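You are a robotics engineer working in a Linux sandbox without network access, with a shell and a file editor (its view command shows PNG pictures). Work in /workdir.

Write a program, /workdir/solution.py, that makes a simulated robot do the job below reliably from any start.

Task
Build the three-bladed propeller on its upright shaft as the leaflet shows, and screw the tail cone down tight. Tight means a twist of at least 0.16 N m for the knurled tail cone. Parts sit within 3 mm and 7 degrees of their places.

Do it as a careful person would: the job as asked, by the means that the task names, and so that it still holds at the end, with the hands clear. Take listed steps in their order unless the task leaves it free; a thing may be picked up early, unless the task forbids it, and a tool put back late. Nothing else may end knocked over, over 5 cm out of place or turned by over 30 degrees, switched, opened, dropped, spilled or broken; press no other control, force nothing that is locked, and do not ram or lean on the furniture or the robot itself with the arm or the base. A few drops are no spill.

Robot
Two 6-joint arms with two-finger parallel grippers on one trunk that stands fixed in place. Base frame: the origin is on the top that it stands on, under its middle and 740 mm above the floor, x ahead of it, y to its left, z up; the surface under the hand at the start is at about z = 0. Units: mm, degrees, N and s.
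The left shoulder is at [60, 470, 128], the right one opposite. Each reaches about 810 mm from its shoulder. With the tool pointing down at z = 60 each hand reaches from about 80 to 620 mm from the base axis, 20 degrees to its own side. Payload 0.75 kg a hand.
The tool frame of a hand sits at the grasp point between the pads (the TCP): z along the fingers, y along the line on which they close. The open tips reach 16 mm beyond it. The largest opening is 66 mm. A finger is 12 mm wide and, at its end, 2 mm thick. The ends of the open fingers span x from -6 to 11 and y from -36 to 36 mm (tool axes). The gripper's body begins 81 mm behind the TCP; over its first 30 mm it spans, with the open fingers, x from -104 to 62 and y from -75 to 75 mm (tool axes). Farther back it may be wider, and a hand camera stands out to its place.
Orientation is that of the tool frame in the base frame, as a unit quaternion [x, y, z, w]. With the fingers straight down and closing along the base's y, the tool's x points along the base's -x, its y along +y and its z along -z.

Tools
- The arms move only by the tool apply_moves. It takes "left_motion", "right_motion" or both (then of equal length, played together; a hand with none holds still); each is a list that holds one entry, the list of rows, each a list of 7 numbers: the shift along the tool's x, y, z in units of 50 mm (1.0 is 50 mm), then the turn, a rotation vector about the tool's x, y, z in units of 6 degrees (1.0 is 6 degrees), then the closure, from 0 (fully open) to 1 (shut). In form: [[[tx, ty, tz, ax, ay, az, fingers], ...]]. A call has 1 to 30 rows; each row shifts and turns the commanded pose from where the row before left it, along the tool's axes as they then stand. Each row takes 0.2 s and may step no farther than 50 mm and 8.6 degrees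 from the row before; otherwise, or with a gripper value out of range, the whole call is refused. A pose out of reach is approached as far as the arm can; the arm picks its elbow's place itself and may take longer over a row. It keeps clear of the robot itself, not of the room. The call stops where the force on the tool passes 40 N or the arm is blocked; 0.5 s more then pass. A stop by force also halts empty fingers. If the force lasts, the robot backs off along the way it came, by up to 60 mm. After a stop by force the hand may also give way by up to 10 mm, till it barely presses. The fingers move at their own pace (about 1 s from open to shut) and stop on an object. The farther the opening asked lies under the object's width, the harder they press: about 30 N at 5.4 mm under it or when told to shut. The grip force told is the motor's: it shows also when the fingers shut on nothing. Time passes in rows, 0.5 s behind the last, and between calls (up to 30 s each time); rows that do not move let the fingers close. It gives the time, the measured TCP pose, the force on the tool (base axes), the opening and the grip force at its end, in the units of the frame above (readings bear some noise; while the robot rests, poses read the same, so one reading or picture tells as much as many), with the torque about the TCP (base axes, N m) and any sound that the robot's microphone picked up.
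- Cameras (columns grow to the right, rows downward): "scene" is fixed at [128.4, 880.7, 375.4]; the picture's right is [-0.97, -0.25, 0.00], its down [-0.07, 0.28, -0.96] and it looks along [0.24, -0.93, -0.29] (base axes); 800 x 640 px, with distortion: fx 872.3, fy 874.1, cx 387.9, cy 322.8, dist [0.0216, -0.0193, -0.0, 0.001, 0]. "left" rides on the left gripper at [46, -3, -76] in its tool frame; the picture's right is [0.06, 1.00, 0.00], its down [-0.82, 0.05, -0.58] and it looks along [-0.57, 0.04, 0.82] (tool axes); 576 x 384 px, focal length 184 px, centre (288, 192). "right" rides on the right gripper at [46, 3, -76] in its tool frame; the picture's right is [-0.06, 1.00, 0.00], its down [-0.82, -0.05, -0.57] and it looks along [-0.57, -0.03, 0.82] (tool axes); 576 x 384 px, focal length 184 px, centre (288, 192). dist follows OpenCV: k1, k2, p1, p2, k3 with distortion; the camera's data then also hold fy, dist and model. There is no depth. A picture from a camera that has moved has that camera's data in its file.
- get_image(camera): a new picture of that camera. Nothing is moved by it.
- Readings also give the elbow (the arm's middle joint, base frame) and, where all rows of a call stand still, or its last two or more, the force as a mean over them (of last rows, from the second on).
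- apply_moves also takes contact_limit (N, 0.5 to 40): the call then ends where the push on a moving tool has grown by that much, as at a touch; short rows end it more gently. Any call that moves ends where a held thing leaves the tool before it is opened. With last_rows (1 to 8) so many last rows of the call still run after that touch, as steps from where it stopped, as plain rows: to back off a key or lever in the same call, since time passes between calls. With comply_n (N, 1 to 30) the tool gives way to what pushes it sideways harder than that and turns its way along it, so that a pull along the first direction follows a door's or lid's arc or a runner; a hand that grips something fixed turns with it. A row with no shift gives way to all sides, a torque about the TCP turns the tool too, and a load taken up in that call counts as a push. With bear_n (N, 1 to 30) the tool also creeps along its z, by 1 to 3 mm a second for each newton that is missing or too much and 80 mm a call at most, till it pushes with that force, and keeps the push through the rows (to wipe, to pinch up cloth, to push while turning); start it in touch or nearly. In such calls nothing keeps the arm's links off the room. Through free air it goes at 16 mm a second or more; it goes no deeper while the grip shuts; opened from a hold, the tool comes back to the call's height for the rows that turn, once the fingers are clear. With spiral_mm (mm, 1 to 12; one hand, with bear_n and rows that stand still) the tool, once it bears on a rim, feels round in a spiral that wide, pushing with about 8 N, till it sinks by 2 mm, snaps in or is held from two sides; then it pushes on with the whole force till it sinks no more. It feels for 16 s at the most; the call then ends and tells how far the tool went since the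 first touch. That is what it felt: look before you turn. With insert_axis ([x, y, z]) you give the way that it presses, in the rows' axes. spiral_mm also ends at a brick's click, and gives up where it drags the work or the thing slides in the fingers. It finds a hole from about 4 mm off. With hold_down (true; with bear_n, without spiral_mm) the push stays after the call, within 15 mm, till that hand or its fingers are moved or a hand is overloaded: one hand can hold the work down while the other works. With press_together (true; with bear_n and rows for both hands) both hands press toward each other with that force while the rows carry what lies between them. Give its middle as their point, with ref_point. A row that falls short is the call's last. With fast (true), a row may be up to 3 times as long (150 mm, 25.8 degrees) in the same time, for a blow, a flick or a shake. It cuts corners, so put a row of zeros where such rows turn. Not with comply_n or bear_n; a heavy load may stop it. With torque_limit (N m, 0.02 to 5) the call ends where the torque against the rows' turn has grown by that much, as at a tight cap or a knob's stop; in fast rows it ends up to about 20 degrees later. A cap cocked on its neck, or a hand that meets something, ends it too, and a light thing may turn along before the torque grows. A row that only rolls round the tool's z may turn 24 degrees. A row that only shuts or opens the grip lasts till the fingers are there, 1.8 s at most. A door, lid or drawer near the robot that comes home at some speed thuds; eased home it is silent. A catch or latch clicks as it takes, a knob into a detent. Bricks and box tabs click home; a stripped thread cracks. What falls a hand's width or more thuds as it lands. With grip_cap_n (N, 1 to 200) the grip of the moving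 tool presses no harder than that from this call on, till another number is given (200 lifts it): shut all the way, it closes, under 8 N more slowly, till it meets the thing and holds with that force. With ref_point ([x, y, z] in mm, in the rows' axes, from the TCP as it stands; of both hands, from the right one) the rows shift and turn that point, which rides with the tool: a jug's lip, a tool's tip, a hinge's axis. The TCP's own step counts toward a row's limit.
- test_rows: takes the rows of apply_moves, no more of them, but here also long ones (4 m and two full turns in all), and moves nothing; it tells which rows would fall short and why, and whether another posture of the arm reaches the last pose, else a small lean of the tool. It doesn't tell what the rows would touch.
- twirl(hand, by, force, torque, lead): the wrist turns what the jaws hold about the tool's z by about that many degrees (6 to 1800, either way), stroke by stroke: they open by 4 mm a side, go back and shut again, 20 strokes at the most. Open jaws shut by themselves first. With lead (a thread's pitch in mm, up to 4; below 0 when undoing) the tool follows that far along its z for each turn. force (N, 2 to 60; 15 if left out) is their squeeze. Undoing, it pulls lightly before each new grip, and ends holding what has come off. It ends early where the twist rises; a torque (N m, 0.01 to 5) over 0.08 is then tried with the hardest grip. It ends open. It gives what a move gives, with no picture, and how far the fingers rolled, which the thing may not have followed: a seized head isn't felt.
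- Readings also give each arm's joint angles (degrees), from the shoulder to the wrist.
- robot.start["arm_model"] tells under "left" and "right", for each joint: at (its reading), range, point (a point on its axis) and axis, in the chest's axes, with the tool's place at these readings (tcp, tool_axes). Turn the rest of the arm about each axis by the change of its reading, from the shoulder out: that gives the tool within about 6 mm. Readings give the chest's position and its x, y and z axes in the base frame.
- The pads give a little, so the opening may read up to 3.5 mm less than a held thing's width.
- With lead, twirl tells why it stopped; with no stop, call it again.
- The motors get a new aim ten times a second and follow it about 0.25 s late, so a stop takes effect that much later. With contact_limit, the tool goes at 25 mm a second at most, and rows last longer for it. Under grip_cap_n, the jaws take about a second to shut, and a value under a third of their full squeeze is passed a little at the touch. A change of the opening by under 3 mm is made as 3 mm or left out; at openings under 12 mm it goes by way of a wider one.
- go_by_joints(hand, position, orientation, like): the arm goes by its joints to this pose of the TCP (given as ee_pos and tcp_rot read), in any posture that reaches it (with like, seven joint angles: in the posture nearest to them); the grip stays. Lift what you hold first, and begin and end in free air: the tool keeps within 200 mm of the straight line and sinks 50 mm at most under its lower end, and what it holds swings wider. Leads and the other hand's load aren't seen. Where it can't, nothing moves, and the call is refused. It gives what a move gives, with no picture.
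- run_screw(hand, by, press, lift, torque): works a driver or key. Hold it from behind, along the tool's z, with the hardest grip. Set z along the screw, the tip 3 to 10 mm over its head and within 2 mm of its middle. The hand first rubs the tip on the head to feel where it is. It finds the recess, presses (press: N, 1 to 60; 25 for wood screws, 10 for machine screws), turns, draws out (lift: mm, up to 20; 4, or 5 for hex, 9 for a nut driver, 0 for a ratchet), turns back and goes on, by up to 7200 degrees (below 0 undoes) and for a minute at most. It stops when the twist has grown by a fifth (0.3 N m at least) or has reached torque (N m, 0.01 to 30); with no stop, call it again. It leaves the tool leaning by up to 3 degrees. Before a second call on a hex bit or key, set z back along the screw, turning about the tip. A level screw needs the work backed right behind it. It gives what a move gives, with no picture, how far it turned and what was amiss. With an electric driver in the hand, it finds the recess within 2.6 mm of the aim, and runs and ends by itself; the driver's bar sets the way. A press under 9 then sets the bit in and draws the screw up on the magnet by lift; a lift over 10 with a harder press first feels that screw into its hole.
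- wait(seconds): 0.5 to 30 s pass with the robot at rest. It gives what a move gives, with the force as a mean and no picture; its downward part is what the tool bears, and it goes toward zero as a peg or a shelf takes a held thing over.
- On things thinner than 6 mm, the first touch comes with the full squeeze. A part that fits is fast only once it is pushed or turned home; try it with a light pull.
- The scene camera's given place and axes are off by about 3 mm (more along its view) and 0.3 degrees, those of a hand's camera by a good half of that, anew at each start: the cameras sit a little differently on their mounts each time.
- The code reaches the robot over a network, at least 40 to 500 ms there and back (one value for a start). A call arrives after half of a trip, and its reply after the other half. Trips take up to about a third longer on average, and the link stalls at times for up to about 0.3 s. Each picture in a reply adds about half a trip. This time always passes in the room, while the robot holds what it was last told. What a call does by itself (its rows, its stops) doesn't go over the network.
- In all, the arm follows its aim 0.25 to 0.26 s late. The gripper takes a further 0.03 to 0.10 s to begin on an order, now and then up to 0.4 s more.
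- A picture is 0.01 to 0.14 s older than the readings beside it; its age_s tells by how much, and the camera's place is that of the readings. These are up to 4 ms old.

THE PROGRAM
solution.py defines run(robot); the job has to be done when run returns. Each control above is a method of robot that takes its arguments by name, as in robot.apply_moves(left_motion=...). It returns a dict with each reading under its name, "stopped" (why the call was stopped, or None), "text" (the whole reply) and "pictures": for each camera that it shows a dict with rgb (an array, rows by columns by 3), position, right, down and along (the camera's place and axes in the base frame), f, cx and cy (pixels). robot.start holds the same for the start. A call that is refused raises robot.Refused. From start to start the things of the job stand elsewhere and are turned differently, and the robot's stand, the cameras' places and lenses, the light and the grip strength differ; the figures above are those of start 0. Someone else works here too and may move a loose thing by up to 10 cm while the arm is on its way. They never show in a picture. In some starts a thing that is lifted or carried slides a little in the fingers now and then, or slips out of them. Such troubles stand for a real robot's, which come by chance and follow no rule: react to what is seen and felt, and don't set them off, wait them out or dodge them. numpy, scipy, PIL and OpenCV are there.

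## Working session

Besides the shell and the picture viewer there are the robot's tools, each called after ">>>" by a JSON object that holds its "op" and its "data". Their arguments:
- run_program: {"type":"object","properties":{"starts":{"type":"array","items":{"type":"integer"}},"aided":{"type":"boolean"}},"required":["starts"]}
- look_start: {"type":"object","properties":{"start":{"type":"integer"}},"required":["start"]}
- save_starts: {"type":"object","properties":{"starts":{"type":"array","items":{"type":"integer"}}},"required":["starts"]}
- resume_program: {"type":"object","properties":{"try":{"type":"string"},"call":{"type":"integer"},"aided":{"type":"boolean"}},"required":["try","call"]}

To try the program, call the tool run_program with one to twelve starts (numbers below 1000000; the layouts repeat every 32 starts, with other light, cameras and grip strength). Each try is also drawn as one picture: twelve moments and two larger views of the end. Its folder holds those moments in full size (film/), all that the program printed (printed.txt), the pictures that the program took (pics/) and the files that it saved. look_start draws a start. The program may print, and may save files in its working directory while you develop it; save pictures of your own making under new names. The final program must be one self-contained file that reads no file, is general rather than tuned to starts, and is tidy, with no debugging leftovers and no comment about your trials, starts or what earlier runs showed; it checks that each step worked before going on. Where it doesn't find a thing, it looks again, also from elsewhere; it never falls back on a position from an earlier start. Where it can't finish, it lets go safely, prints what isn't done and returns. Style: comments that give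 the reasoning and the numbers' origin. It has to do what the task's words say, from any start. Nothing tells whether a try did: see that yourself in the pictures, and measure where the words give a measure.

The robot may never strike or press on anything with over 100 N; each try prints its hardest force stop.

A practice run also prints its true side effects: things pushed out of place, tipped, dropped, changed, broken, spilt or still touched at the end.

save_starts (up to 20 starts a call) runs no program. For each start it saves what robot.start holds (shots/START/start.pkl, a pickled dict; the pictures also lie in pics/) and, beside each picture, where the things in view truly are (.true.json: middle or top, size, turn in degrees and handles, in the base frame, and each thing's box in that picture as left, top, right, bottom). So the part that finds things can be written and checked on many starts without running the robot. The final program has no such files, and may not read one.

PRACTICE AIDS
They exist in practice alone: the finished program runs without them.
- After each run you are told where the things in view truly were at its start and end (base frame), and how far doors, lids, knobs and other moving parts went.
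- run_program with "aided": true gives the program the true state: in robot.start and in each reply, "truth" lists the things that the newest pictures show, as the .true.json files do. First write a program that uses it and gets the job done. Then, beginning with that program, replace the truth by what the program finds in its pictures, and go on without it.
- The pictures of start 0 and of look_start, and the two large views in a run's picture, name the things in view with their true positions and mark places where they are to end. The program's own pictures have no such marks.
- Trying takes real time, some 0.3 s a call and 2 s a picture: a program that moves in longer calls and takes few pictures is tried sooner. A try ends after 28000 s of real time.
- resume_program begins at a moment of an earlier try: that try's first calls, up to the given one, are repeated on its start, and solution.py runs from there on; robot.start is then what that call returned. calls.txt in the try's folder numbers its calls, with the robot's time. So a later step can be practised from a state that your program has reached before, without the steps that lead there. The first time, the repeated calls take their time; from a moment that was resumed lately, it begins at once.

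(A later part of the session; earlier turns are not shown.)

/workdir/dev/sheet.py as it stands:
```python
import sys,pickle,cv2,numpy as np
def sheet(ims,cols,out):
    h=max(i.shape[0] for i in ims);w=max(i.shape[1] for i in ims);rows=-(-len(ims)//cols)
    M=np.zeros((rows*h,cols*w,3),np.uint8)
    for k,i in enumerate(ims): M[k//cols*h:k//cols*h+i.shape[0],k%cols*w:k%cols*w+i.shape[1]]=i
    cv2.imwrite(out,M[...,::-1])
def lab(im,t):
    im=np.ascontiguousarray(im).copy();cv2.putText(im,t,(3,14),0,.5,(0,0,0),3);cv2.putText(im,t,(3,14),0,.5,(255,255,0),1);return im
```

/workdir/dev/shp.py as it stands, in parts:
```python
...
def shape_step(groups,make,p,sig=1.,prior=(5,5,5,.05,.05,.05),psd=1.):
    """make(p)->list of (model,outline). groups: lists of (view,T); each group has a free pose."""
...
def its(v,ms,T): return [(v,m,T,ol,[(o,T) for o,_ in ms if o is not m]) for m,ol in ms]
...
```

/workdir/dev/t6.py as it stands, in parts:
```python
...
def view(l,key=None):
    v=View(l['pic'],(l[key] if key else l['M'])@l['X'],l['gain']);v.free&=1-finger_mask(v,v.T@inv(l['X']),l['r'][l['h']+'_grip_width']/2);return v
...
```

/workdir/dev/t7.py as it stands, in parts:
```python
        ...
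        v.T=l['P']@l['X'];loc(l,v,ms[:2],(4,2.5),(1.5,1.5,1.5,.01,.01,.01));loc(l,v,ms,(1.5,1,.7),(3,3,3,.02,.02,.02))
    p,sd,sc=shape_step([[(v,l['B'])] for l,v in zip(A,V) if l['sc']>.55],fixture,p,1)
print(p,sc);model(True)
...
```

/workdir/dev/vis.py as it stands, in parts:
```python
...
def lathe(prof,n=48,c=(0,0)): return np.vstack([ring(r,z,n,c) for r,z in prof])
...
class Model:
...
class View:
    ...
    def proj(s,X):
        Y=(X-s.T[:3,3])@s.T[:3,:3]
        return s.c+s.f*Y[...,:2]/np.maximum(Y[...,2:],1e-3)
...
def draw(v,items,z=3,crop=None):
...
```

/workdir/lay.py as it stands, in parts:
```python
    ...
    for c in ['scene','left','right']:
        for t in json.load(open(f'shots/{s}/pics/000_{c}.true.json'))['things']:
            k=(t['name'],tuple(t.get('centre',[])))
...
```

View /workdir/pics/p_dowelled.png

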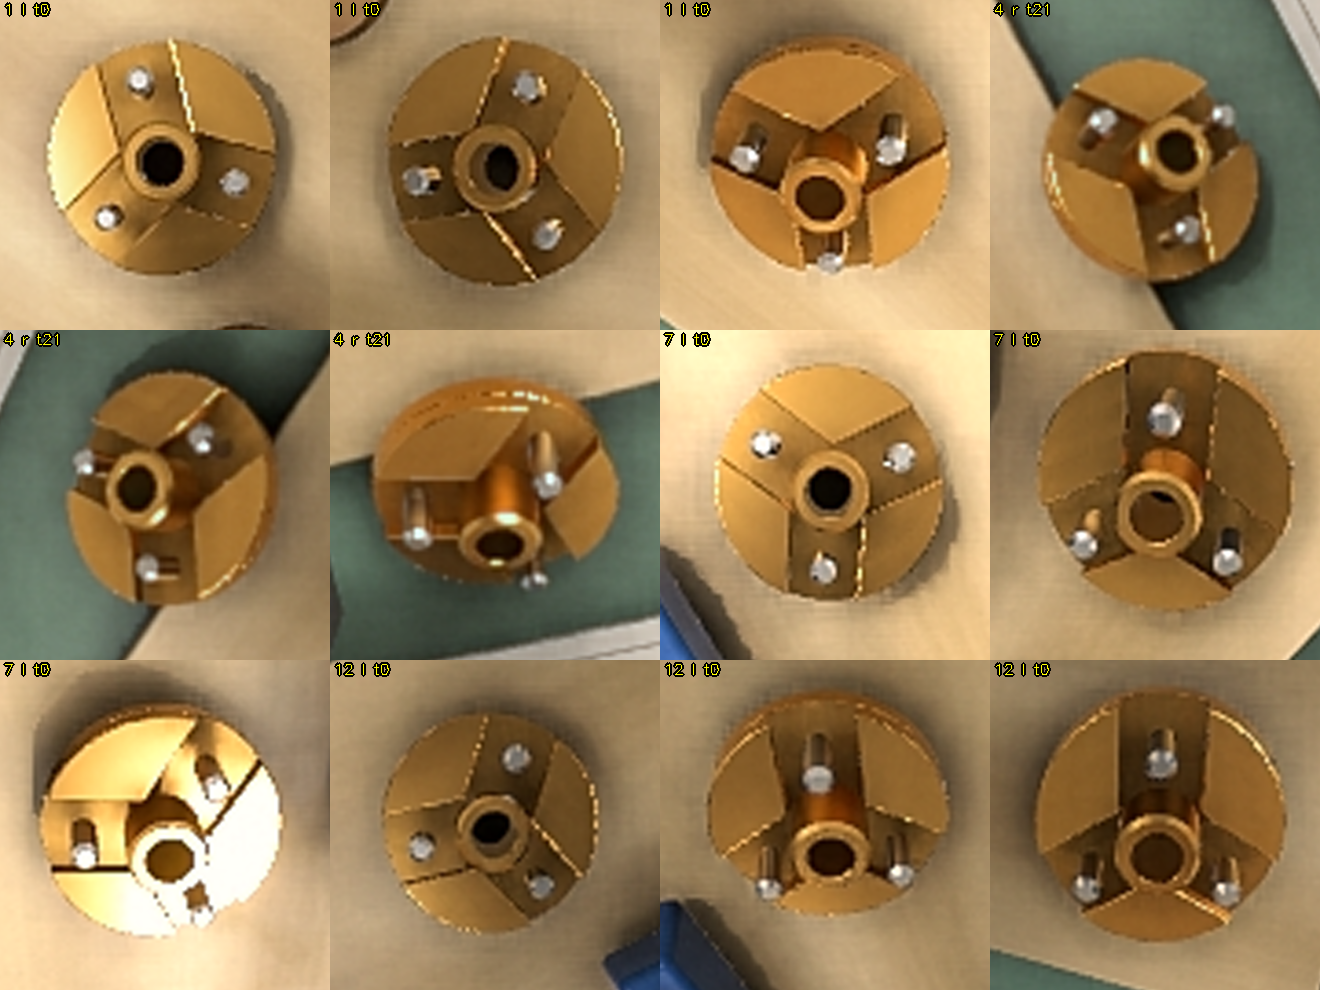

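View /workdir/pics/p_vane.png

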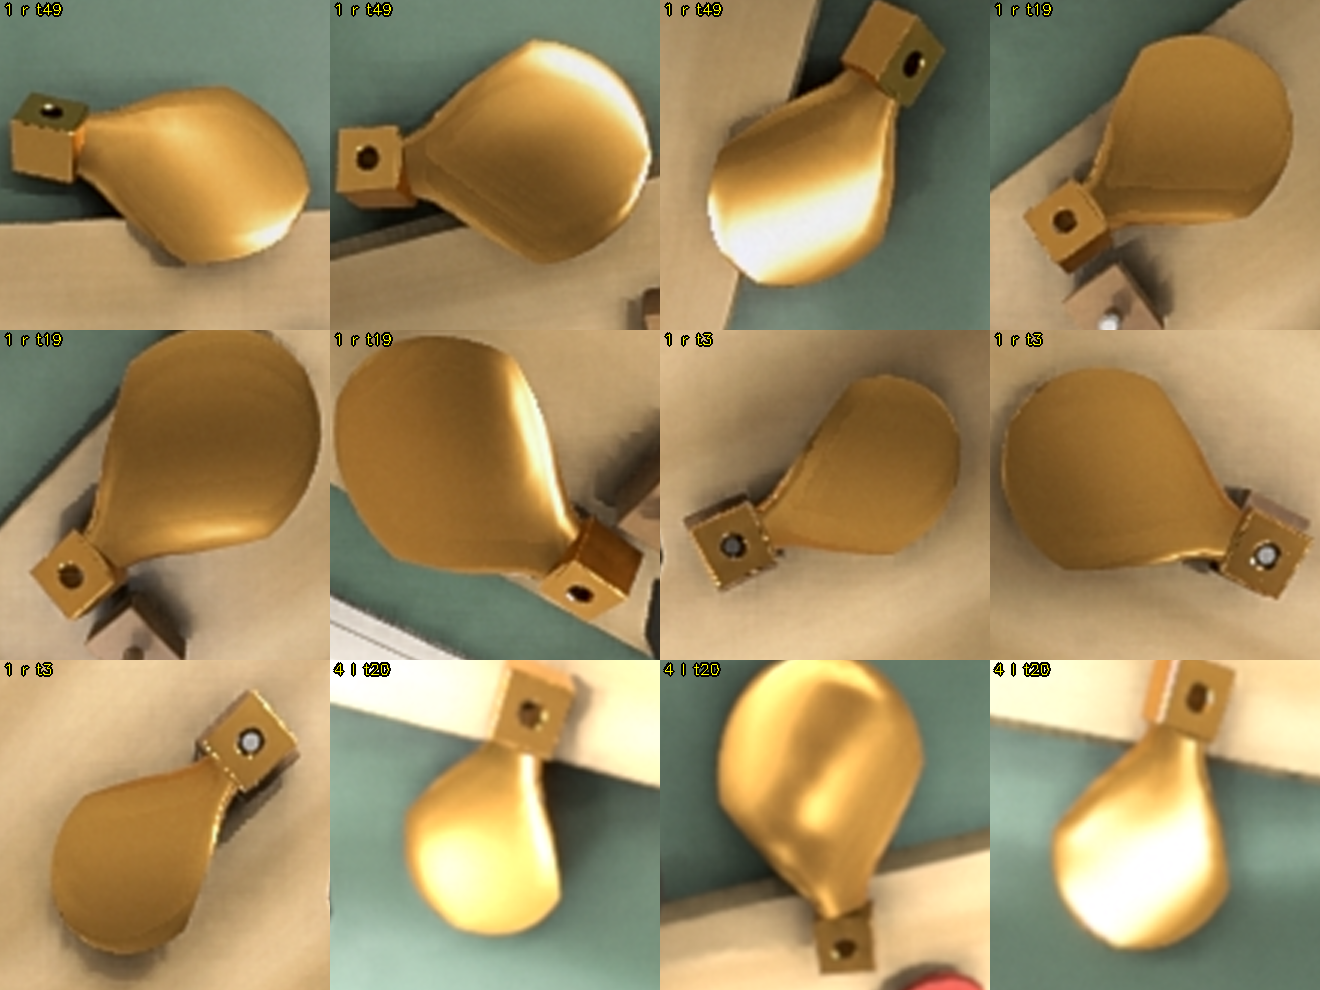

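View /workdir/pics/p_toothed.png

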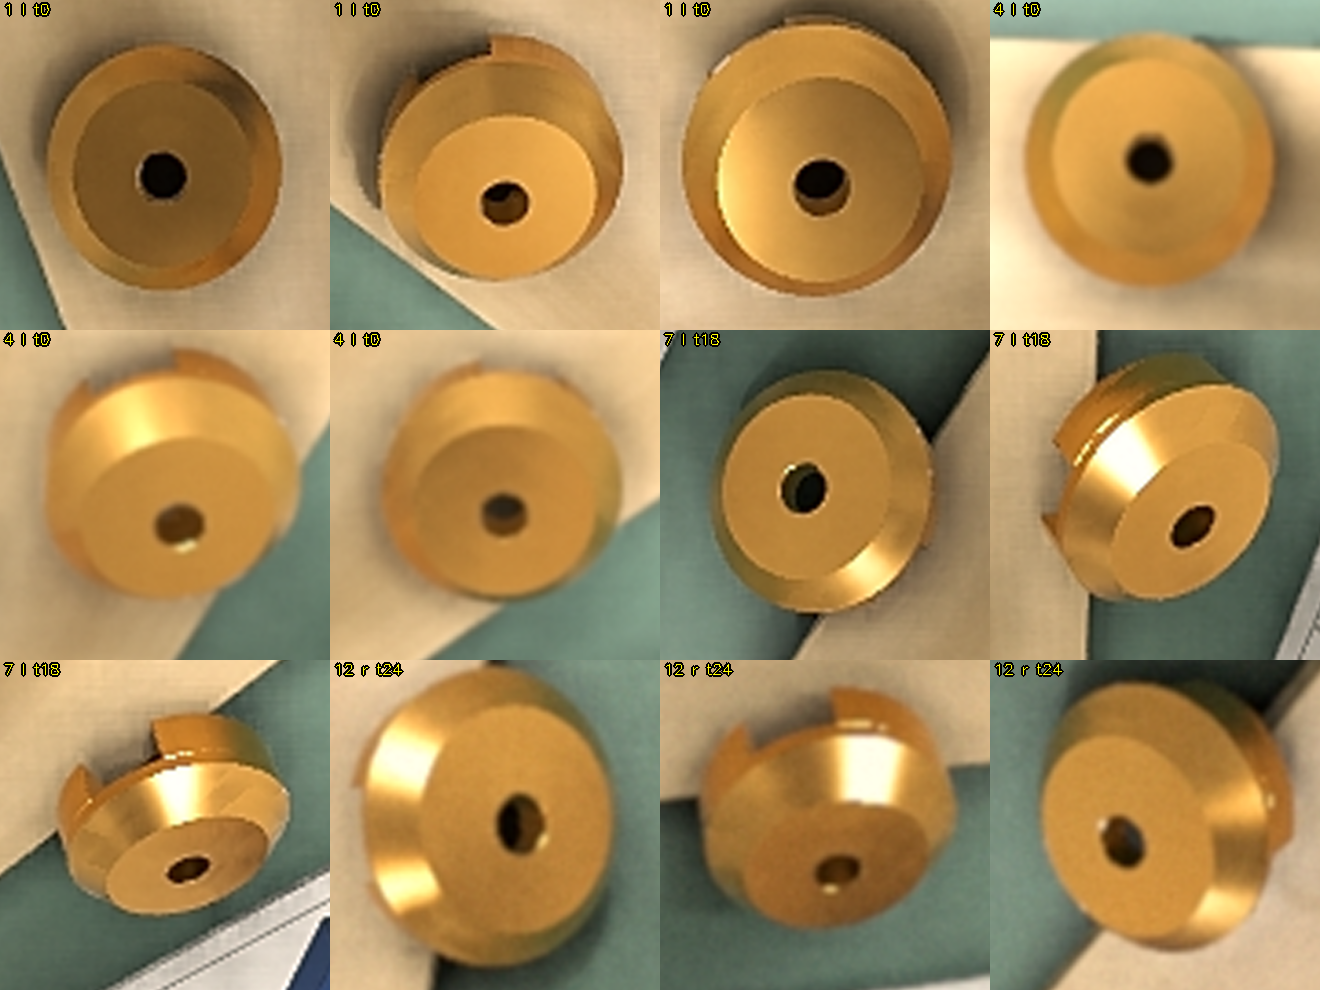

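View /workdir/pics/p_cone.png

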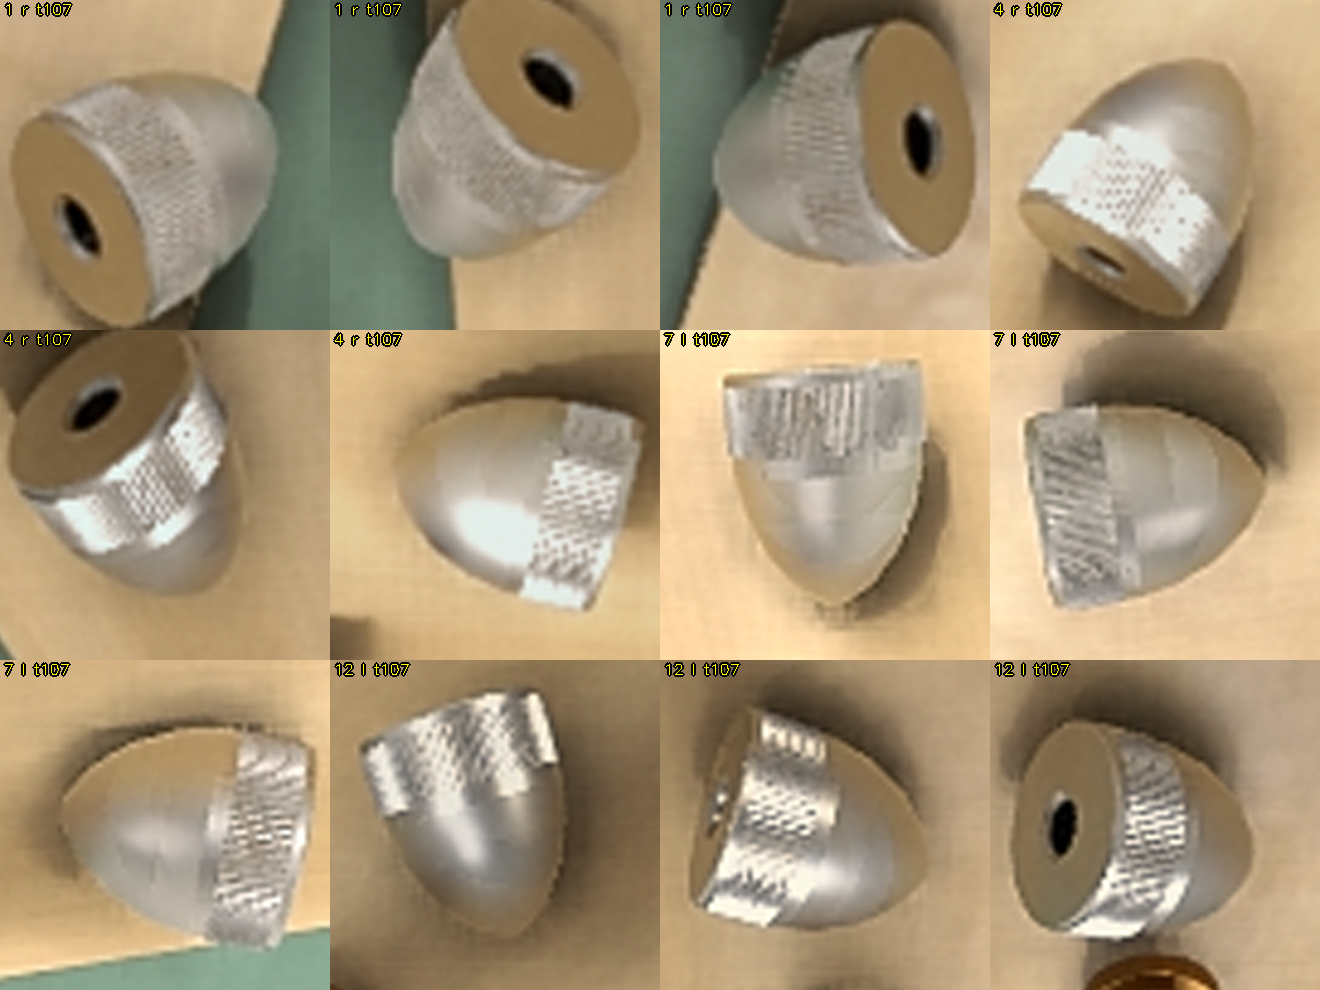

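View /workdir/pics/p_bearing.png

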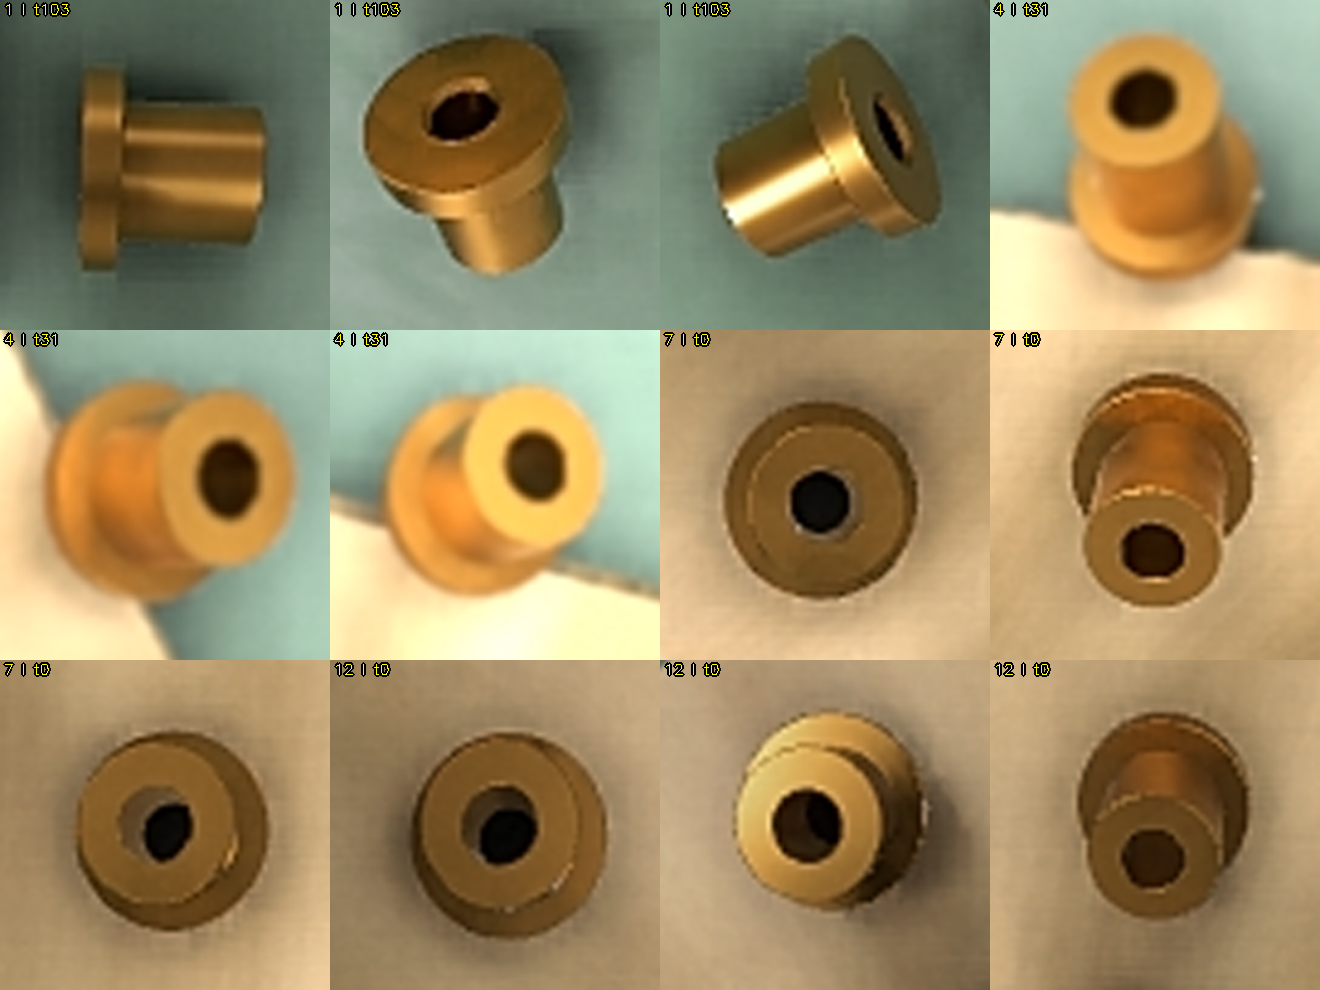

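```bash
cd /workdir/dev; sed -e 's/^p=\[.*/p=[55.7,55.7,38,2.5,44,4.2,4,4.8,4.6,99,9,-142,11,24,-2,80,15,130,18,9,18,-125,125,-270,270];psd=np.ones(25);psd[[4,15,21,22,23,24]]=1e-4/' -e 's/fixture,p,1)/fixture,p,1,psd=psd)/' -e '/^for l in A:$/,$d' t7.py > t11.py; time python3 t11.py
```

```text
[  55.65   55.65   38.07    2.16   44.00    4.21    4.33    4.81    4.53   98.98    8.91 -142.00   10.83   24.01   -2.07   80.00   15.02  130.02   17.87    8.87   18.34 -125.00  125.00 -270.00
  270.00] [ 0.75  0.84  0.50  0.66  0.81]
1 left [-0.42  0.73  0.16  1.50  0.44 -1.75  0.00 -0.05 -0.15 -0.14  0.26  0.14] [ 0  1  1  1  1  2  2  2  2  2  2  2  3  3  3  3  5]
1 right [ 0.10  0.72  0.03 -0.96  0.95 -1.85  0.00 -0.06 -0.12 -0.31  0.20  0.02] [  1   1   2   2   2   3   3   4   4   6   7   8   9   9  10  13  16]
4 left [ 0.19 -0.60 -0.09 -0.63  0.34  1.74  0.00  0.03  0.00  0.46  0.08 -0.09] [  1   1   2   2   2   2   2   2   3   5   6   7  12  13]
4 right [-0.00 -0.93  0.93  0.89 -1.10  3.48  0.00  0.03 -0.07  0.43 -0.18 -0.14] [  1   2   3   4   4   5   5   6   6   6   7   7   9  14  15  30  35]
7 left [ 0.11  0.42  0.01 -0.11  0.31  0.45  0.00 -0.04 -0.06 -0.08  0.16  0.05] [ 1  1  1  1  1  1  1  1  1  2  2  2  2  3  3  3  3  5  6  6]
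7 right [-1.54 -1.27  0.25  4.63 -0.82  0.22  0.00  0.07  0.07 -0.22  0.01  0.00] [  5  11]
12 left [-0.61  0.23  0.20  1.60 -0.08  0.27  0.00 -0.01 -0.11  0.06 -0.15 -0.06] [ 0  0  1  1  1  1  1  1  1  1  1  2  2  2  2  2  4]
12 right [ 1.09  0.59 -0.85 -2.46  0.06  1.40  0.00 -0.02  0.07  0.49 -0.09  0.02] [ 0  2  2  2  3  3  3  4  4  4  4  5  5  6  6  6  7]
real	0m48.431s
user	0m46.535s
sys	0m1.818s
```

```bash
cd /workdir/dev; cat > parts.py <<'E'
from shp import *
def sector(r,w,z0,z1,k,n=12):
    """sector between two channels of half width w; channel k along 120k deg"""
    a0=np.arcsin(w/r);a=np.linspace(a0,120*D-a0,n);P=np.r_[np.c_[r*np.cos(a),r*np.sin(a)],[[w/np.tan(60*D),w]]]
    P=P@Rz(k*120*D)[:2,:2].T
    return np.vstack([np.c_[P,np.full(len(P),z)] for z in (z0,z1)])
def bearing(p):
    rf,hf,rs,h,rb,rb0=p
    return [(Model([lathe([(rf,0),(rf,hf)]),lathe([(rs,hf),(rs,h)])],holes=[((0,0,h),rb,1),((0,0,0),rb0,-1)]),False)]
def washer(p):
    r,h,rb=p
    return [(Model([lathe([(r,0),(r,h)])],holes=[((0,0,h),rb,1),((0,0,0),rb,-1)]),False)]
def dowelled(p):
    r,hd,hs,w,rb,h,bore,pr,pd,ph=p
    m=Model([lathe([(r,0),(r,hd)])]+[sector(r,w,hd,hs,k) for k in range(3)]+[lathe([(rb,hd),(rb,h)],32)]+[lathe([(pr,hd),(pr,ph)],16,(pd*np.cos(k*120*D),pd*np.sin(k*120*D))) for k in range(3)],holes=[((0,0,h),bore,1)],step=1.2)
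    return [(m,False)]
def toothed(p):
    r,ht,hc,rt,h,bore,w,r2=p
    m=Model([lathe([(r,ht),(r,hc),(rt,h)])]+[sector(r2,w,0,ht,k) for k in range(3)],holes=[((0,0,h),bore,1)],crease=20)
    return [(m,False)]
def cone(p):
    r,hb,r1,r2,r3,r4,r5,h,bore=p
    m=Model([lathe([(r,0),(r,hb),(r1,17),(r2,22),(r3,27),(r4,32),(r5,36),(.3,h)],36)],holes=[((0,0,0),bore,-1),])
    return [(m,False)]
XS=np.array([8,12,18,26,34,42,48,54,60,65,68.])
def vane(p):
    a0,a1,b,c,hole,tip,ty,tz=p[:8];q=np.reshape(p[8:],(2,2,-1))
    cur=[]
    for k in range(2):
        P=np.r_[np.c_[XS,q[k,0],q[k,1]],[[tip,ty,tz]]];t=np.arange(0,len(XS),.2)+.1
        cur.append(np.array([np.interp(t,np.arange(len(P)),P[:,j]) for j in range(3)]).T)
    m=Model([box((-a0,a1),(-b,b),(-c,c))],holes=[((0,0,c),hole,1),((0,0,-c),hole,-1)],curves=cur,step=1)
    return [(m,False)]
ch=np.array([5,7,11,16,20.5,25,25,23,18,11,5.]);tw=np.array([45,45,42,37,33,29,27,25,23,22,21.])*D
def vp(s): return np.r_[7,7,7,6,2.8,69,0,0,ch*np.cos(tw),s*ch*np.sin(tw),-ch*np.cos(tw),-s*ch*np.sin(tw)]
P0=dict(bearing=(bearing,[16,6,11,28,5.3,5.3],(0,0,14)),washer=(washer,[16,4,5.5],(0,0,2)),dowelled=(dowelled,[26,8,11,8,8,22,5,2.4,17,19],(0,0,11)),
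 toothed=(toothed,[26,8,10,19,20,5,8,26],(0,0,10)),cone=(cone,[16,12,15.3,13.8,11.2,7.5,3.3,38,5],(0,0,19)),vane=(vane,vp(1),(31,0,0)))
def groups(A,name):
    G={}
    for l in A:
        if 'part' in l and name in l['part']['name'] and l['H'] is not None: G.setdefault((l['s'],tuple(l['part']['centre'])),[]).append(l)
    return list(G.values())
E
cat > t12.py <<'E'
from parts import *
import sys,time
A=pickle.load(open('A.pkl','rb'));res={}
for name in sys.argv[1:]:
  for s in ((1,-1) if name=='vane' else (1,)):
    mk,p,c0=P0[name]
    if name=='vane': p=vp(s)
    ms=mk(p);out=[];ims=[]
    for Ls in groups(A,name):
        t=Ls[0]['part'];c=np.array(t['centre']);V=[view(l,'W') for l in Ls];tilt=t['tilt']*D;cand=[]
        if name=='vane': Rs=[rv(tilt*np.array([np.cos(a),np.sin(a),0]))@Rz((t['yaw']+y)*D) for a in np.arange(0,360,30 if tilt>.1 else 360)*D for y in (0,180)]
        else: Rs=[rv(tilt*np.array([np.cos(a),np.sin(a),0]))@Rz(y*D) for a in np.arange(0,360,20 if tilt>.1 else 360)*D for y in (range(0,120,15) if name in('dowelled','toothed') else (0,))]
        for R in Rs:
            T=T_(R,c-R@c0);G,sc,H=fit([i for v in V for i in its(v,ms,T)],c,[2,2,2,.1,.1,.1],(2.5,1.5));cand.append((sc,G@T))
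        cand.sort(key=lambda x:-x[0]);c2=[]
        for sc,T in cand[:5]:
            G,sc,H=fit([i for v in V for i in its(v,ms,T)],c,[3,3,3,.2,.2,.2],(2.5,2,1.5,1,.7));c2.append((sc,G@T))
        sc,T=max(c2,key=lambda x:x[0]);out.append(T)
        print(name,s,Ls[0]['s'],'%.2f'%sc,xf(T,np.array(c0))-c,t['tilt'],round(np.arccos(T[2,2])/D),t['yaw'],round(np.arctan2(T[1,0],T[0,0])/D))
        for v in V: ims.append(cv2.resize(draw(v,[(m,T) for m,_ in ms],4,(*v.proj(c),55 if name=='vane' else 42)),(330,330)))
    sheet(ims[:12],4,f'/workdir/pics/f_{name}{s}.png');pickle.dump(out,open(f'T_{name}{s}.pkl','wb'))
E
(python3 t12.py vane bearing > o1.txt &  python3 t12.py washer dowelled toothed cone > o2.txt; wait); cat o1.txt o2.txt
```

```text
vane 1 1 0.52 [-0.11 -0.39  2.15] 49 49 76.0 75
vane 1 1 0.56 [ 0.19 -0.43  1.31] 19 22 -90.0 -89
vane 1 1 0.59 [ 0.22 -0.69  2.46] 3 9 -90.0 -89
vane 1 4 0.57 [ 0.06 -0.53  0.98] 20 24 173.0 175
vane 1 4 0.60 [-0.03 -0.12  0.64] 3 5 -90.0 -89
vane 1 4 0.61 [ 0.14 -0.53  0.68] 19 23 -25.0 -24
vane 1 12 0.56 [ 0.26 -0.35  1.25] 29 28 -38.0 -38
vane 1 12 0.57 [ 0.18  0.46  1.27] 19 27 -52.0 -51
vane 1 12 0.56 [ 0.12 -0.43  3.51] 49 52 -106.0 -106
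vane -1 1 0.36 [ 1.27 -0.68  2.14] 49 39 76.0 72
vane -1 1 0.45 [ 1.69 -1.51  1.61] 19 30 -90.0 -95
vane -1 1 0.44 [ 1.53 -0.76  0.36] 3 23 -90.0 -89
vane -1 4 0.49 [ 0.54 -0.32  1.35] 20 45 173.0 174
vane -1 4 0.44 [ 2.31 -0.49 -0.01] 3 8 -90.0 -86
vane -1 4 0.47 [-0.47 -1.09  3.13] 19 36 -25.0 -27
vane -1 12 0.49 [ 1.55  0.66  0.54] 29 14 -38.0 -43
vane -1 12 0.51 [ 1.77  1.23  0.95] 19 17 -52.0 -54
vane -1 12 0.43 [-0.21  2.68  4.15] 49 50 -106.0 -111
bearing 1 1 0.70 [-0.00  0.11 -0.18] 103 102 92.0 -117
bearing 1 4 0.65 [ 0.05 -0.28  0.15] 31 30 -8.0 5
bearing 1 7 0.73 [ 0.20 -0.10 -0.33] 0 0 -47.0 0
bearing 1 12 0.72 [ 0.01  0.01  0.08] 0 0 -147.0 -1
washer 1 1 0.88 [ 0.16 -0.02  0.01] 0 2 -90.0 0
washer 1 4 0.82 [ 0.05 -0.18 -0.30] 0 1 -90.0 2
washer 1 7 0.82 [-0.07 -0.14  0.40] 0 1 -90.0 0
washer 1 12 0.87 [-0.04  0.12 -0.00] 0 1 -90.0 0
dowelled 1 1 0.65 [ 0.13  0.08  0.90] 0 1 49.0 49
dowelled 1 4 0.55 [-0.24  0.42 -0.19] 21 18 -107.0 12
dowelled 1 7 0.64 [ 0.14  0.25  0.86] 0 1 -2.0 117
dowelled 1 12 0.62 [ 0.01 -0.10  0.77] 0 1 76.0 76
toothed 1 1 0.75 [-0.13 -0.15  1.80] 0 1 -109.0 95
toothed 1 4 0.66 [ 0.12 -0.34  1.05] 0 1 12.0 49
toothed 1 7 0.63 [ 0.92 -0.25  0.14] 18 16 -72.0 49
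toothed 1 12 0.59 [-0.01  0.10  0.29] 24 24 -162.0 78
cone 1 1 0.67 [ 0.58 -0.07  1.02] 107 104 83.0 -52
cone 1 4 0.60 [ 0.76  0.10  1.03] 107 105 125.0 -8
cone 1 7 0.68 [-0.15 -1.80  0.48] 107 102 -65.0 -41
cone 1 12 0.59 [-0.68 -0.06  0.84] 107 105 -166.0 132
```

```bash
cd /workdir/dev; cat > t13.py <<'E'
from parts import *
import sys,time
A=pickle.load(open('A.pkl','rb'))
for name in sys.argv[1:]:
    mk,p,c0=P0[name];p=np.array(p,float);c0=np.array(c0);Ts=pickle.load(open(f'T_{name}1.pkl','rb'));Gs=groups(A,name);VV=[[view(l,'W') for l in Ls] for Ls in Gs]
    for it,sig in enumerate([2,2,2,1.5,1.5,1.5,1,1,1,1,.7,.7,.7,.7]):
        ms=mk(p);gr=[]
        for k,(V,Ls) in enumerate(zip(VV,Gs)):
            c=xf(Ts[k],c0);flat=Ls[0]['part']['tilt']==0
            G,sc,H=fit([i for v in V for i in its(v,ms,Ts[k])],c,[3,3,3,.2,.2,.2],(sig,));Ts[k]=G@Ts[k]
            if flat:
                Ts[k][:3,:3]=Rz(np.arctan2(Ts[k][1,0],Ts[k][0,0]));Ts[k][2,3]=Ls[0]['part']['foot_top_z'][0]
            for v in V:
                G,sc,H=fit(its(v,ms,Ts[k]),c,[.5,.5,.5,.01,.01,.01],(sig,));gr.append([(v,G@Ts[k])])
        p,sd,sc=shape_step(gr,mk,p,sig,(.5,.5,.5,.01,.01,.01),.5)
    print(name,sc);print(p if name!='vane' else (p[:8],p[8:].reshape(4,-1)));print(sd[:12]);ms=mk(p)
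    ims=[cv2.resize(draw(v,[(m,T) for m,_ in ms],6,(*v.proj(xf(T,c0)),55 if name=='vane' else 42 if name in('dowelled','toothed') else 32)),(440,440),interpolation=cv2.INTER_AREA) for ((v,T),) in gr]
    sheet(ims[::2 if name=='vane' else 1][:12],4,f'/workdir/pics/f_{name}.png');pickle.dump((p,Ts),open(f'S_{name}.pkl','wb'))
E
(python3 t13.py vane bearing washer > o1.txt &  python3 t13.py dowelled toothed cone > o2.txt; wait); cat o1.txt o2.txt
```

```text
vane [ 0.72]
(array([ 7.62,  8.37,  7.97,  6.77,  2.65, 68.54, -0.31,  1.24]), array([[  1.47,   6.54,   9.94,  14.95,  19.58,  23.29,  22.44,  20.60,  16.94,  12.08,   5.24],
       [  5.59,   5.84,   7.79,  10.57,  11.54,  11.96,  10.61,   8.99,   7.01,   4.25,   2.10],
       [ -6.01,  -6.57,  -9.48, -15.00, -19.64, -23.42, -22.91, -21.05, -17.48, -12.15,  -4.82],
       [ -4.44,  -5.57,  -8.13, -10.07, -11.27, -11.42,  -9.71,  -8.08,  -5.97,  -3.55,  -0.95]]))
[ 0.04  0.05  0.02  0.04  0.02  0.12  0.33  0.29  0.26  0.11  0.09  0.10]
bearing [ 0.73]
[ 15.98   5.13  10.83  28.24   4.90   5.03]
[ 0.03  0.12  0.03  0.12  0.03  0.12]
washer [ 0.87]
[ 16.29   0.58   5.99]
[ 0.03  0.17  0.03]
dowelled [ 0.53]
[ 26.85   0.78   5.63   8.82   8.50  16.25   5.03   2.57  17.47  14.01]
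[ 0.04  0.12  0.13  0.02  0.03  0.13  0.03  0.03  0.04  0.15]
toothed [ 0.72]
[ 26.13  12.57  12.69  19.14  20.42   4.83   8.34  25.37]
[ 0.04  0.12  0.13  0.03  0.11  0.04  0.10  0.06]
cone [ 0.69]
[ 16.09  11.69  15.39  14.33  12.22   8.88   5.04  38.51   4.03]
[ 0.04  0.45  0.09  0.09  0.10  0.12  0.15  0.26  0.12]
```

```bash
cd /workdir/dev; python3 - <<'E'
s=open('t13.py').read()
s=s.replace("(.5,.5,.5,.01,.01,.01),.5)","(.5,.5,.5,.01,.01,.01),psd)").replace("    for it,sig in","    psd=np.full(len(p),.5);psd[dict(bearing=[0,3],washer=[0,1],dowelled=[0,5],toothed=[0,4],cone=[0,7],vane=[])[name]]=1e-4\n    for it,sig in")
open('t13.py','w').write(s)
E
(python3 t13.py bearing washer cone > o1.txt &  python3 t13.py dowelled toothed  > o2.txt; wait); cat o1.txt o2.txt
```

```text
bearing [ 0.72]
[ 16.00   5.01  10.85  28.00   4.91   5.01]
[ 0.00  0.11  0.03  0.00  0.03  0.12]
washer [ 0.85]
[ 16.00   4.00   5.89]
[ 0.00  0.00  0.03]
cone [ 0.69]
[ 16.00  12.05  15.37  14.29  12.17   8.84   5.02  38.00   4.03]
[ 0.00  0.46  0.09  0.09  0.10  0.11  0.15  0.00  0.08]
dowelled [ 0.64]
[ 26.00   4.42  10.92   8.52   4.86  22.00   4.88   2.57  16.98  19.38]
[ 0.00  0.10  0.08  0.02  0.03  0.00  0.03  0.02  0.03  0.10]
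toothed [ 0.72]
[ 26.00  12.32  12.23  19.07  20.00   4.82   8.31  25.40]
[ 0.00  0.09  0.07  0.03  0.00  0.03  0.10  0.04]
```

View /workdir/pics/f_dowelled.png

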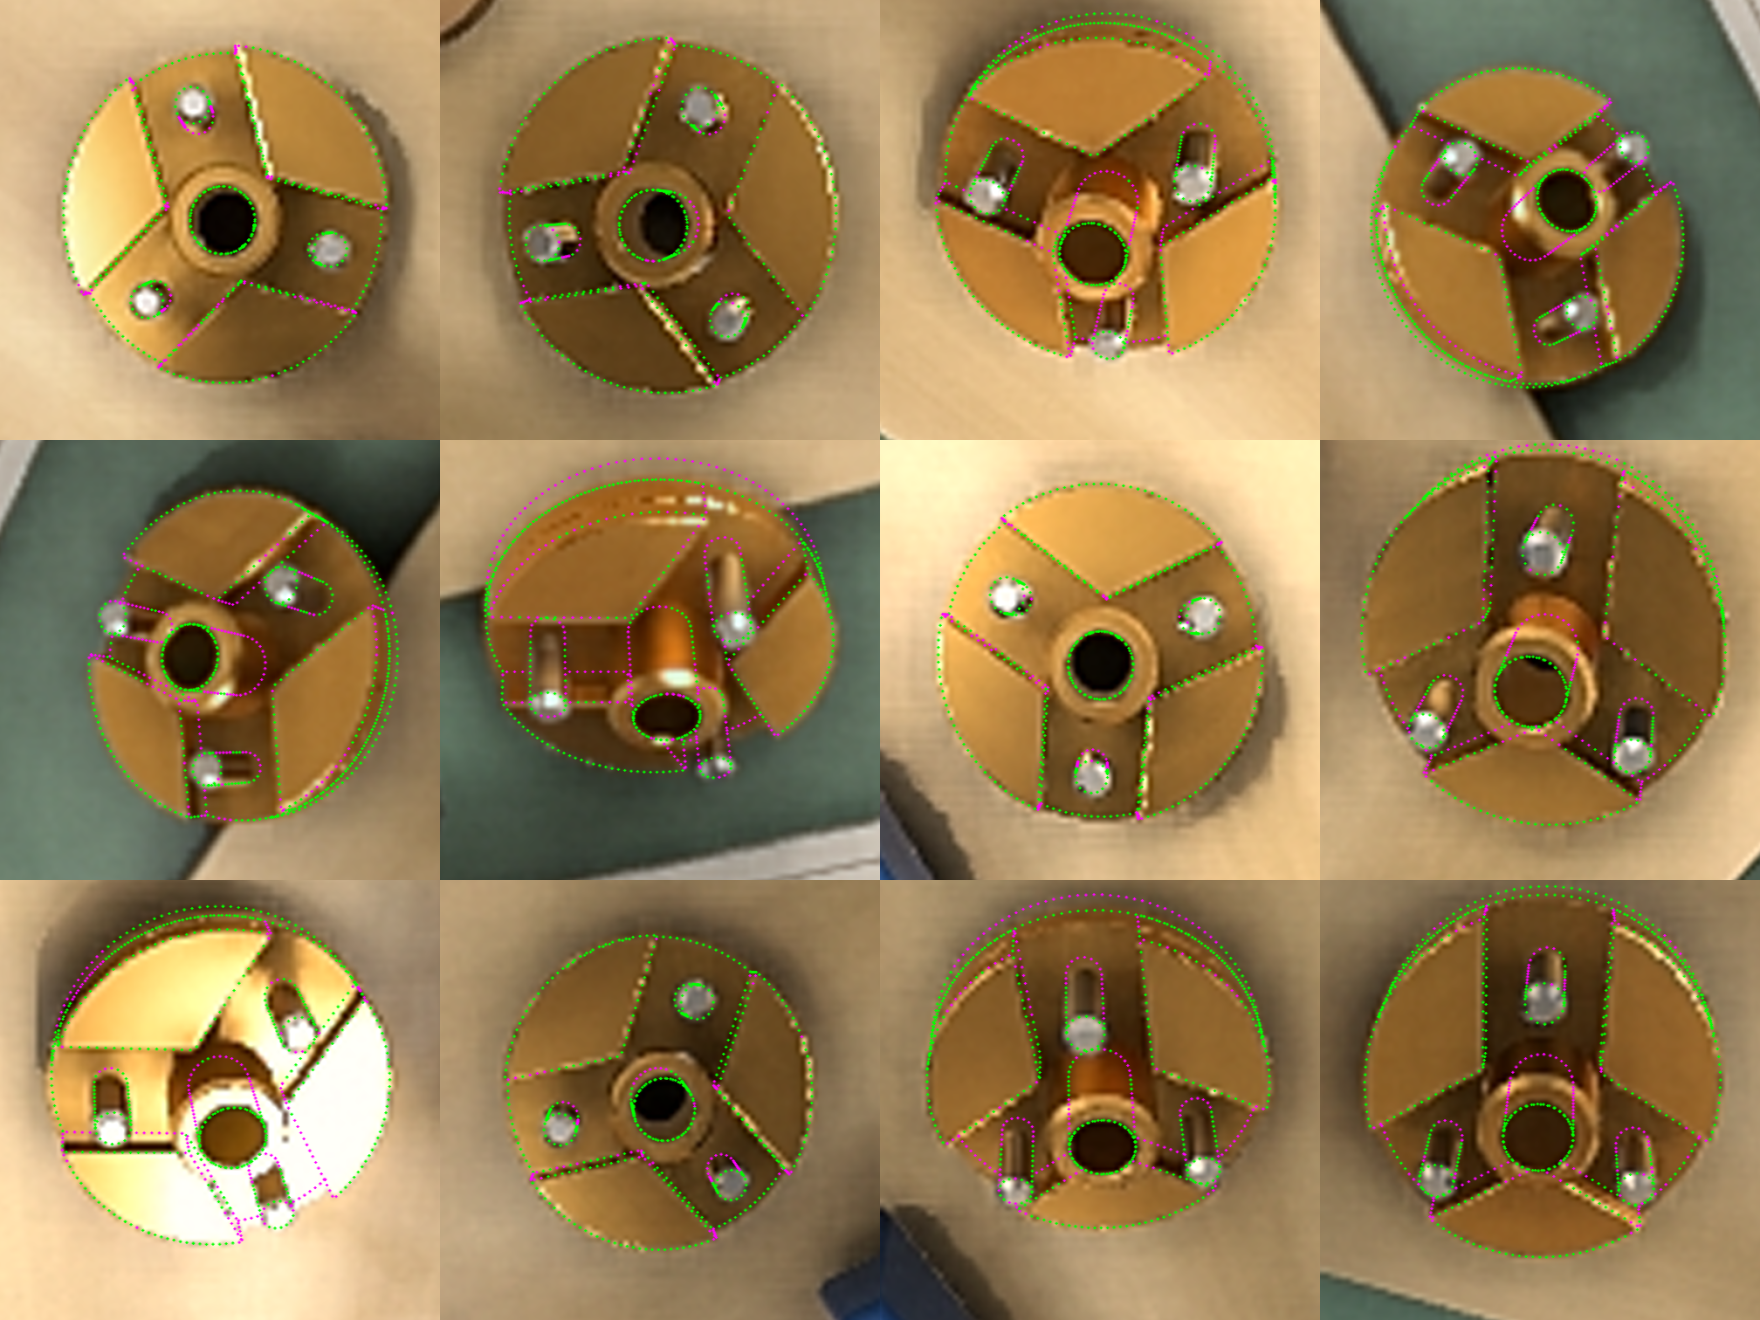

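View /workdir/pics/f_vane.png

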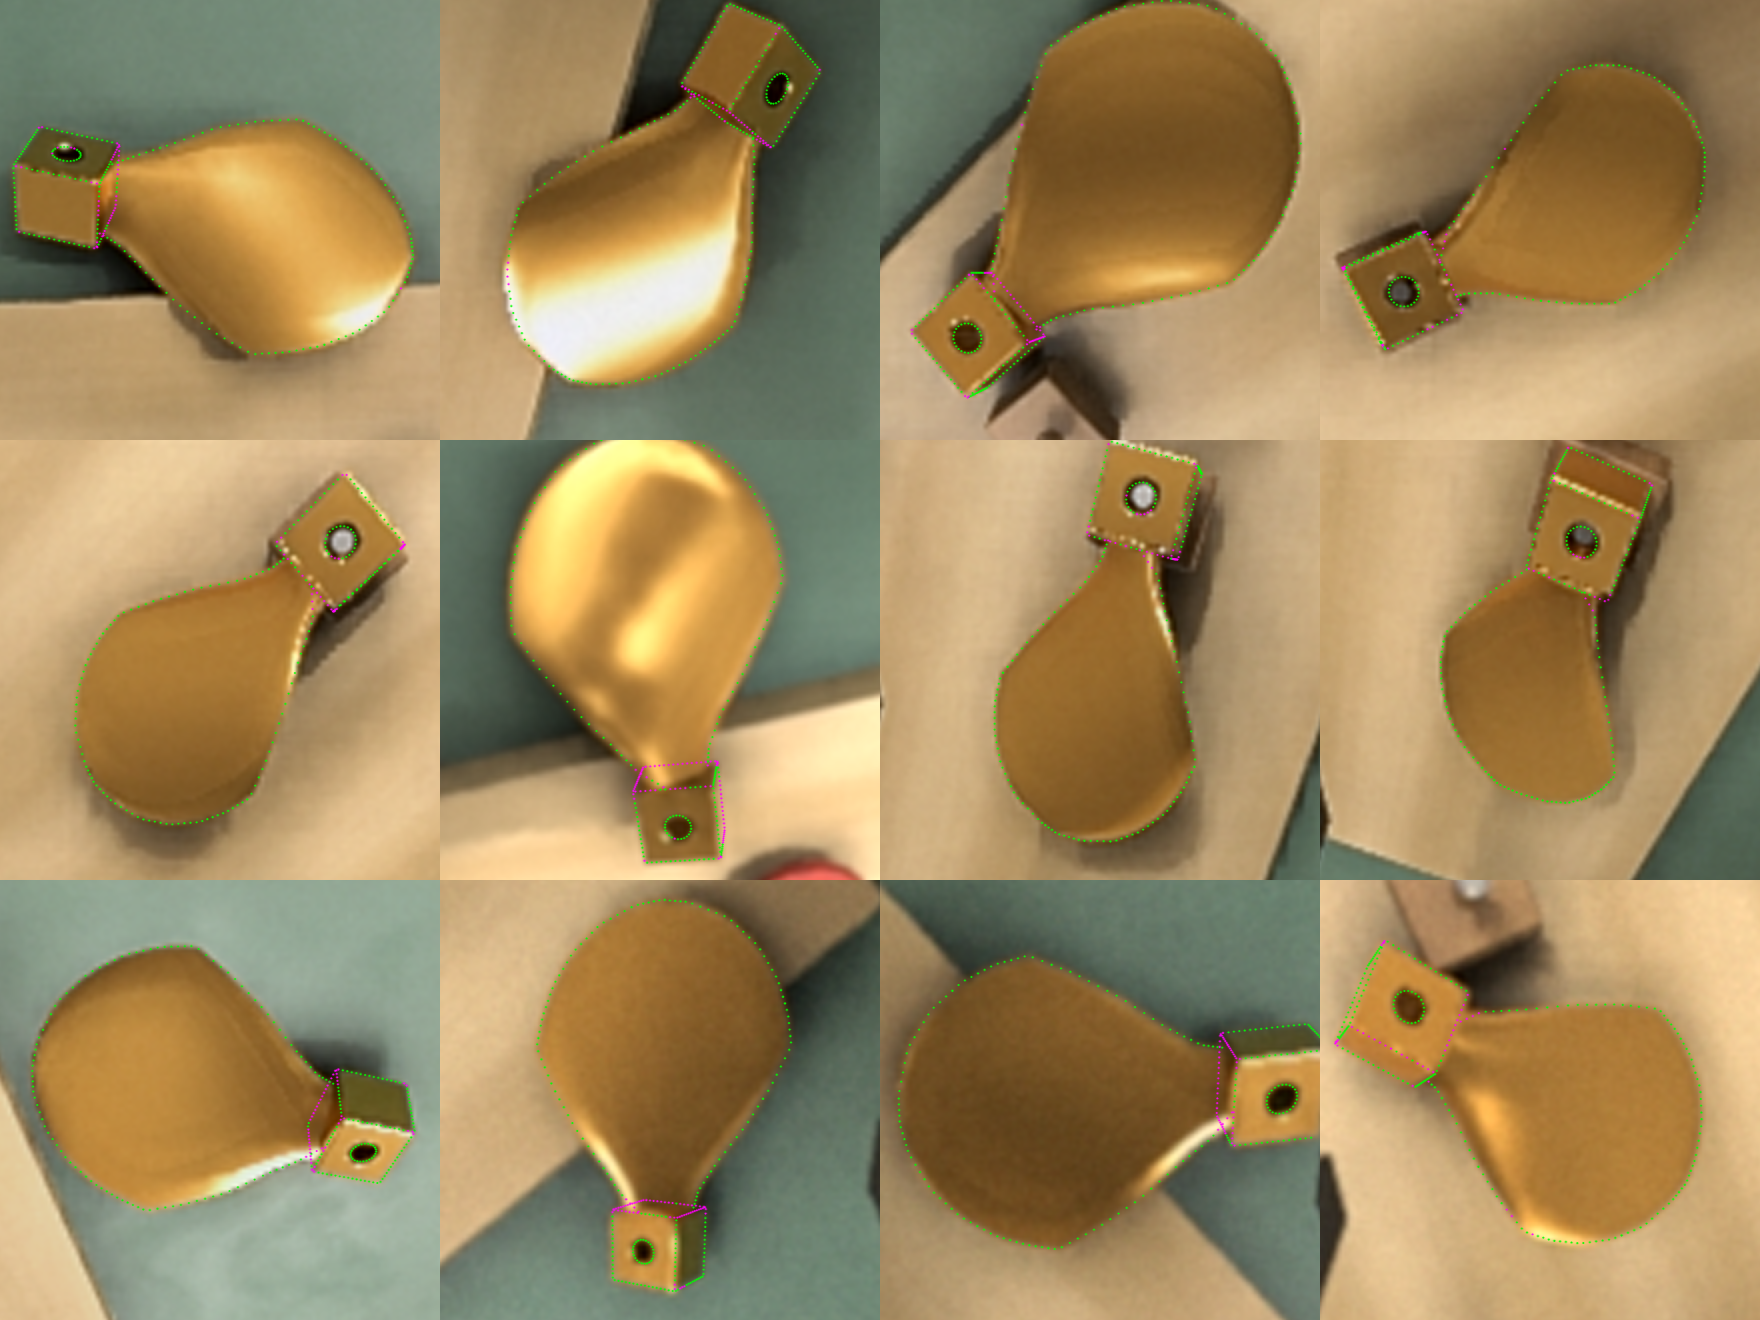

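```bash
cd /workdir/dev; cat > t14.py <<'E'
from sheet import *
import json,glob
ims=[]
for name in ('dowelled','toothed','washer'):
    c=[]
    for s in range(32):
        f=glob.glob(f'../shots/{s}/pics/*scene.true.json')[0];J=json.load(open(f));J=J if isinstance(J,list) else J.get('things',J)
        for t in J:
            if name in t['name']:
                b=[v for k,v in t.items() if 'box' in k][0];c.append((b[2]-b[0],s,b,f.replace('.true.json','.png')))
    c.sort(reverse=True)
    for w,s,b,f in c[:8 if name!='washer' else 4]:
        im=cv2.imread(f)[...,::-1];x,y=(b[0]+b[2])//2,(b[1]+b[3])//2;r=int(w*.62);im=np.pad(im,((99,99),(99,99),(0,0)))
        ims.append(lab(cv2.resize(im[int(y)+99-r:int(y)+99+r,int(x)+99-r:int(x)+99+r],(300,300),interpolation=cv2.INTER_CUBIC),str(s)))
sheet(ims,4,'/workdir/pics/side.png')
E
python3 t14.py
```

```text
(no output)
```

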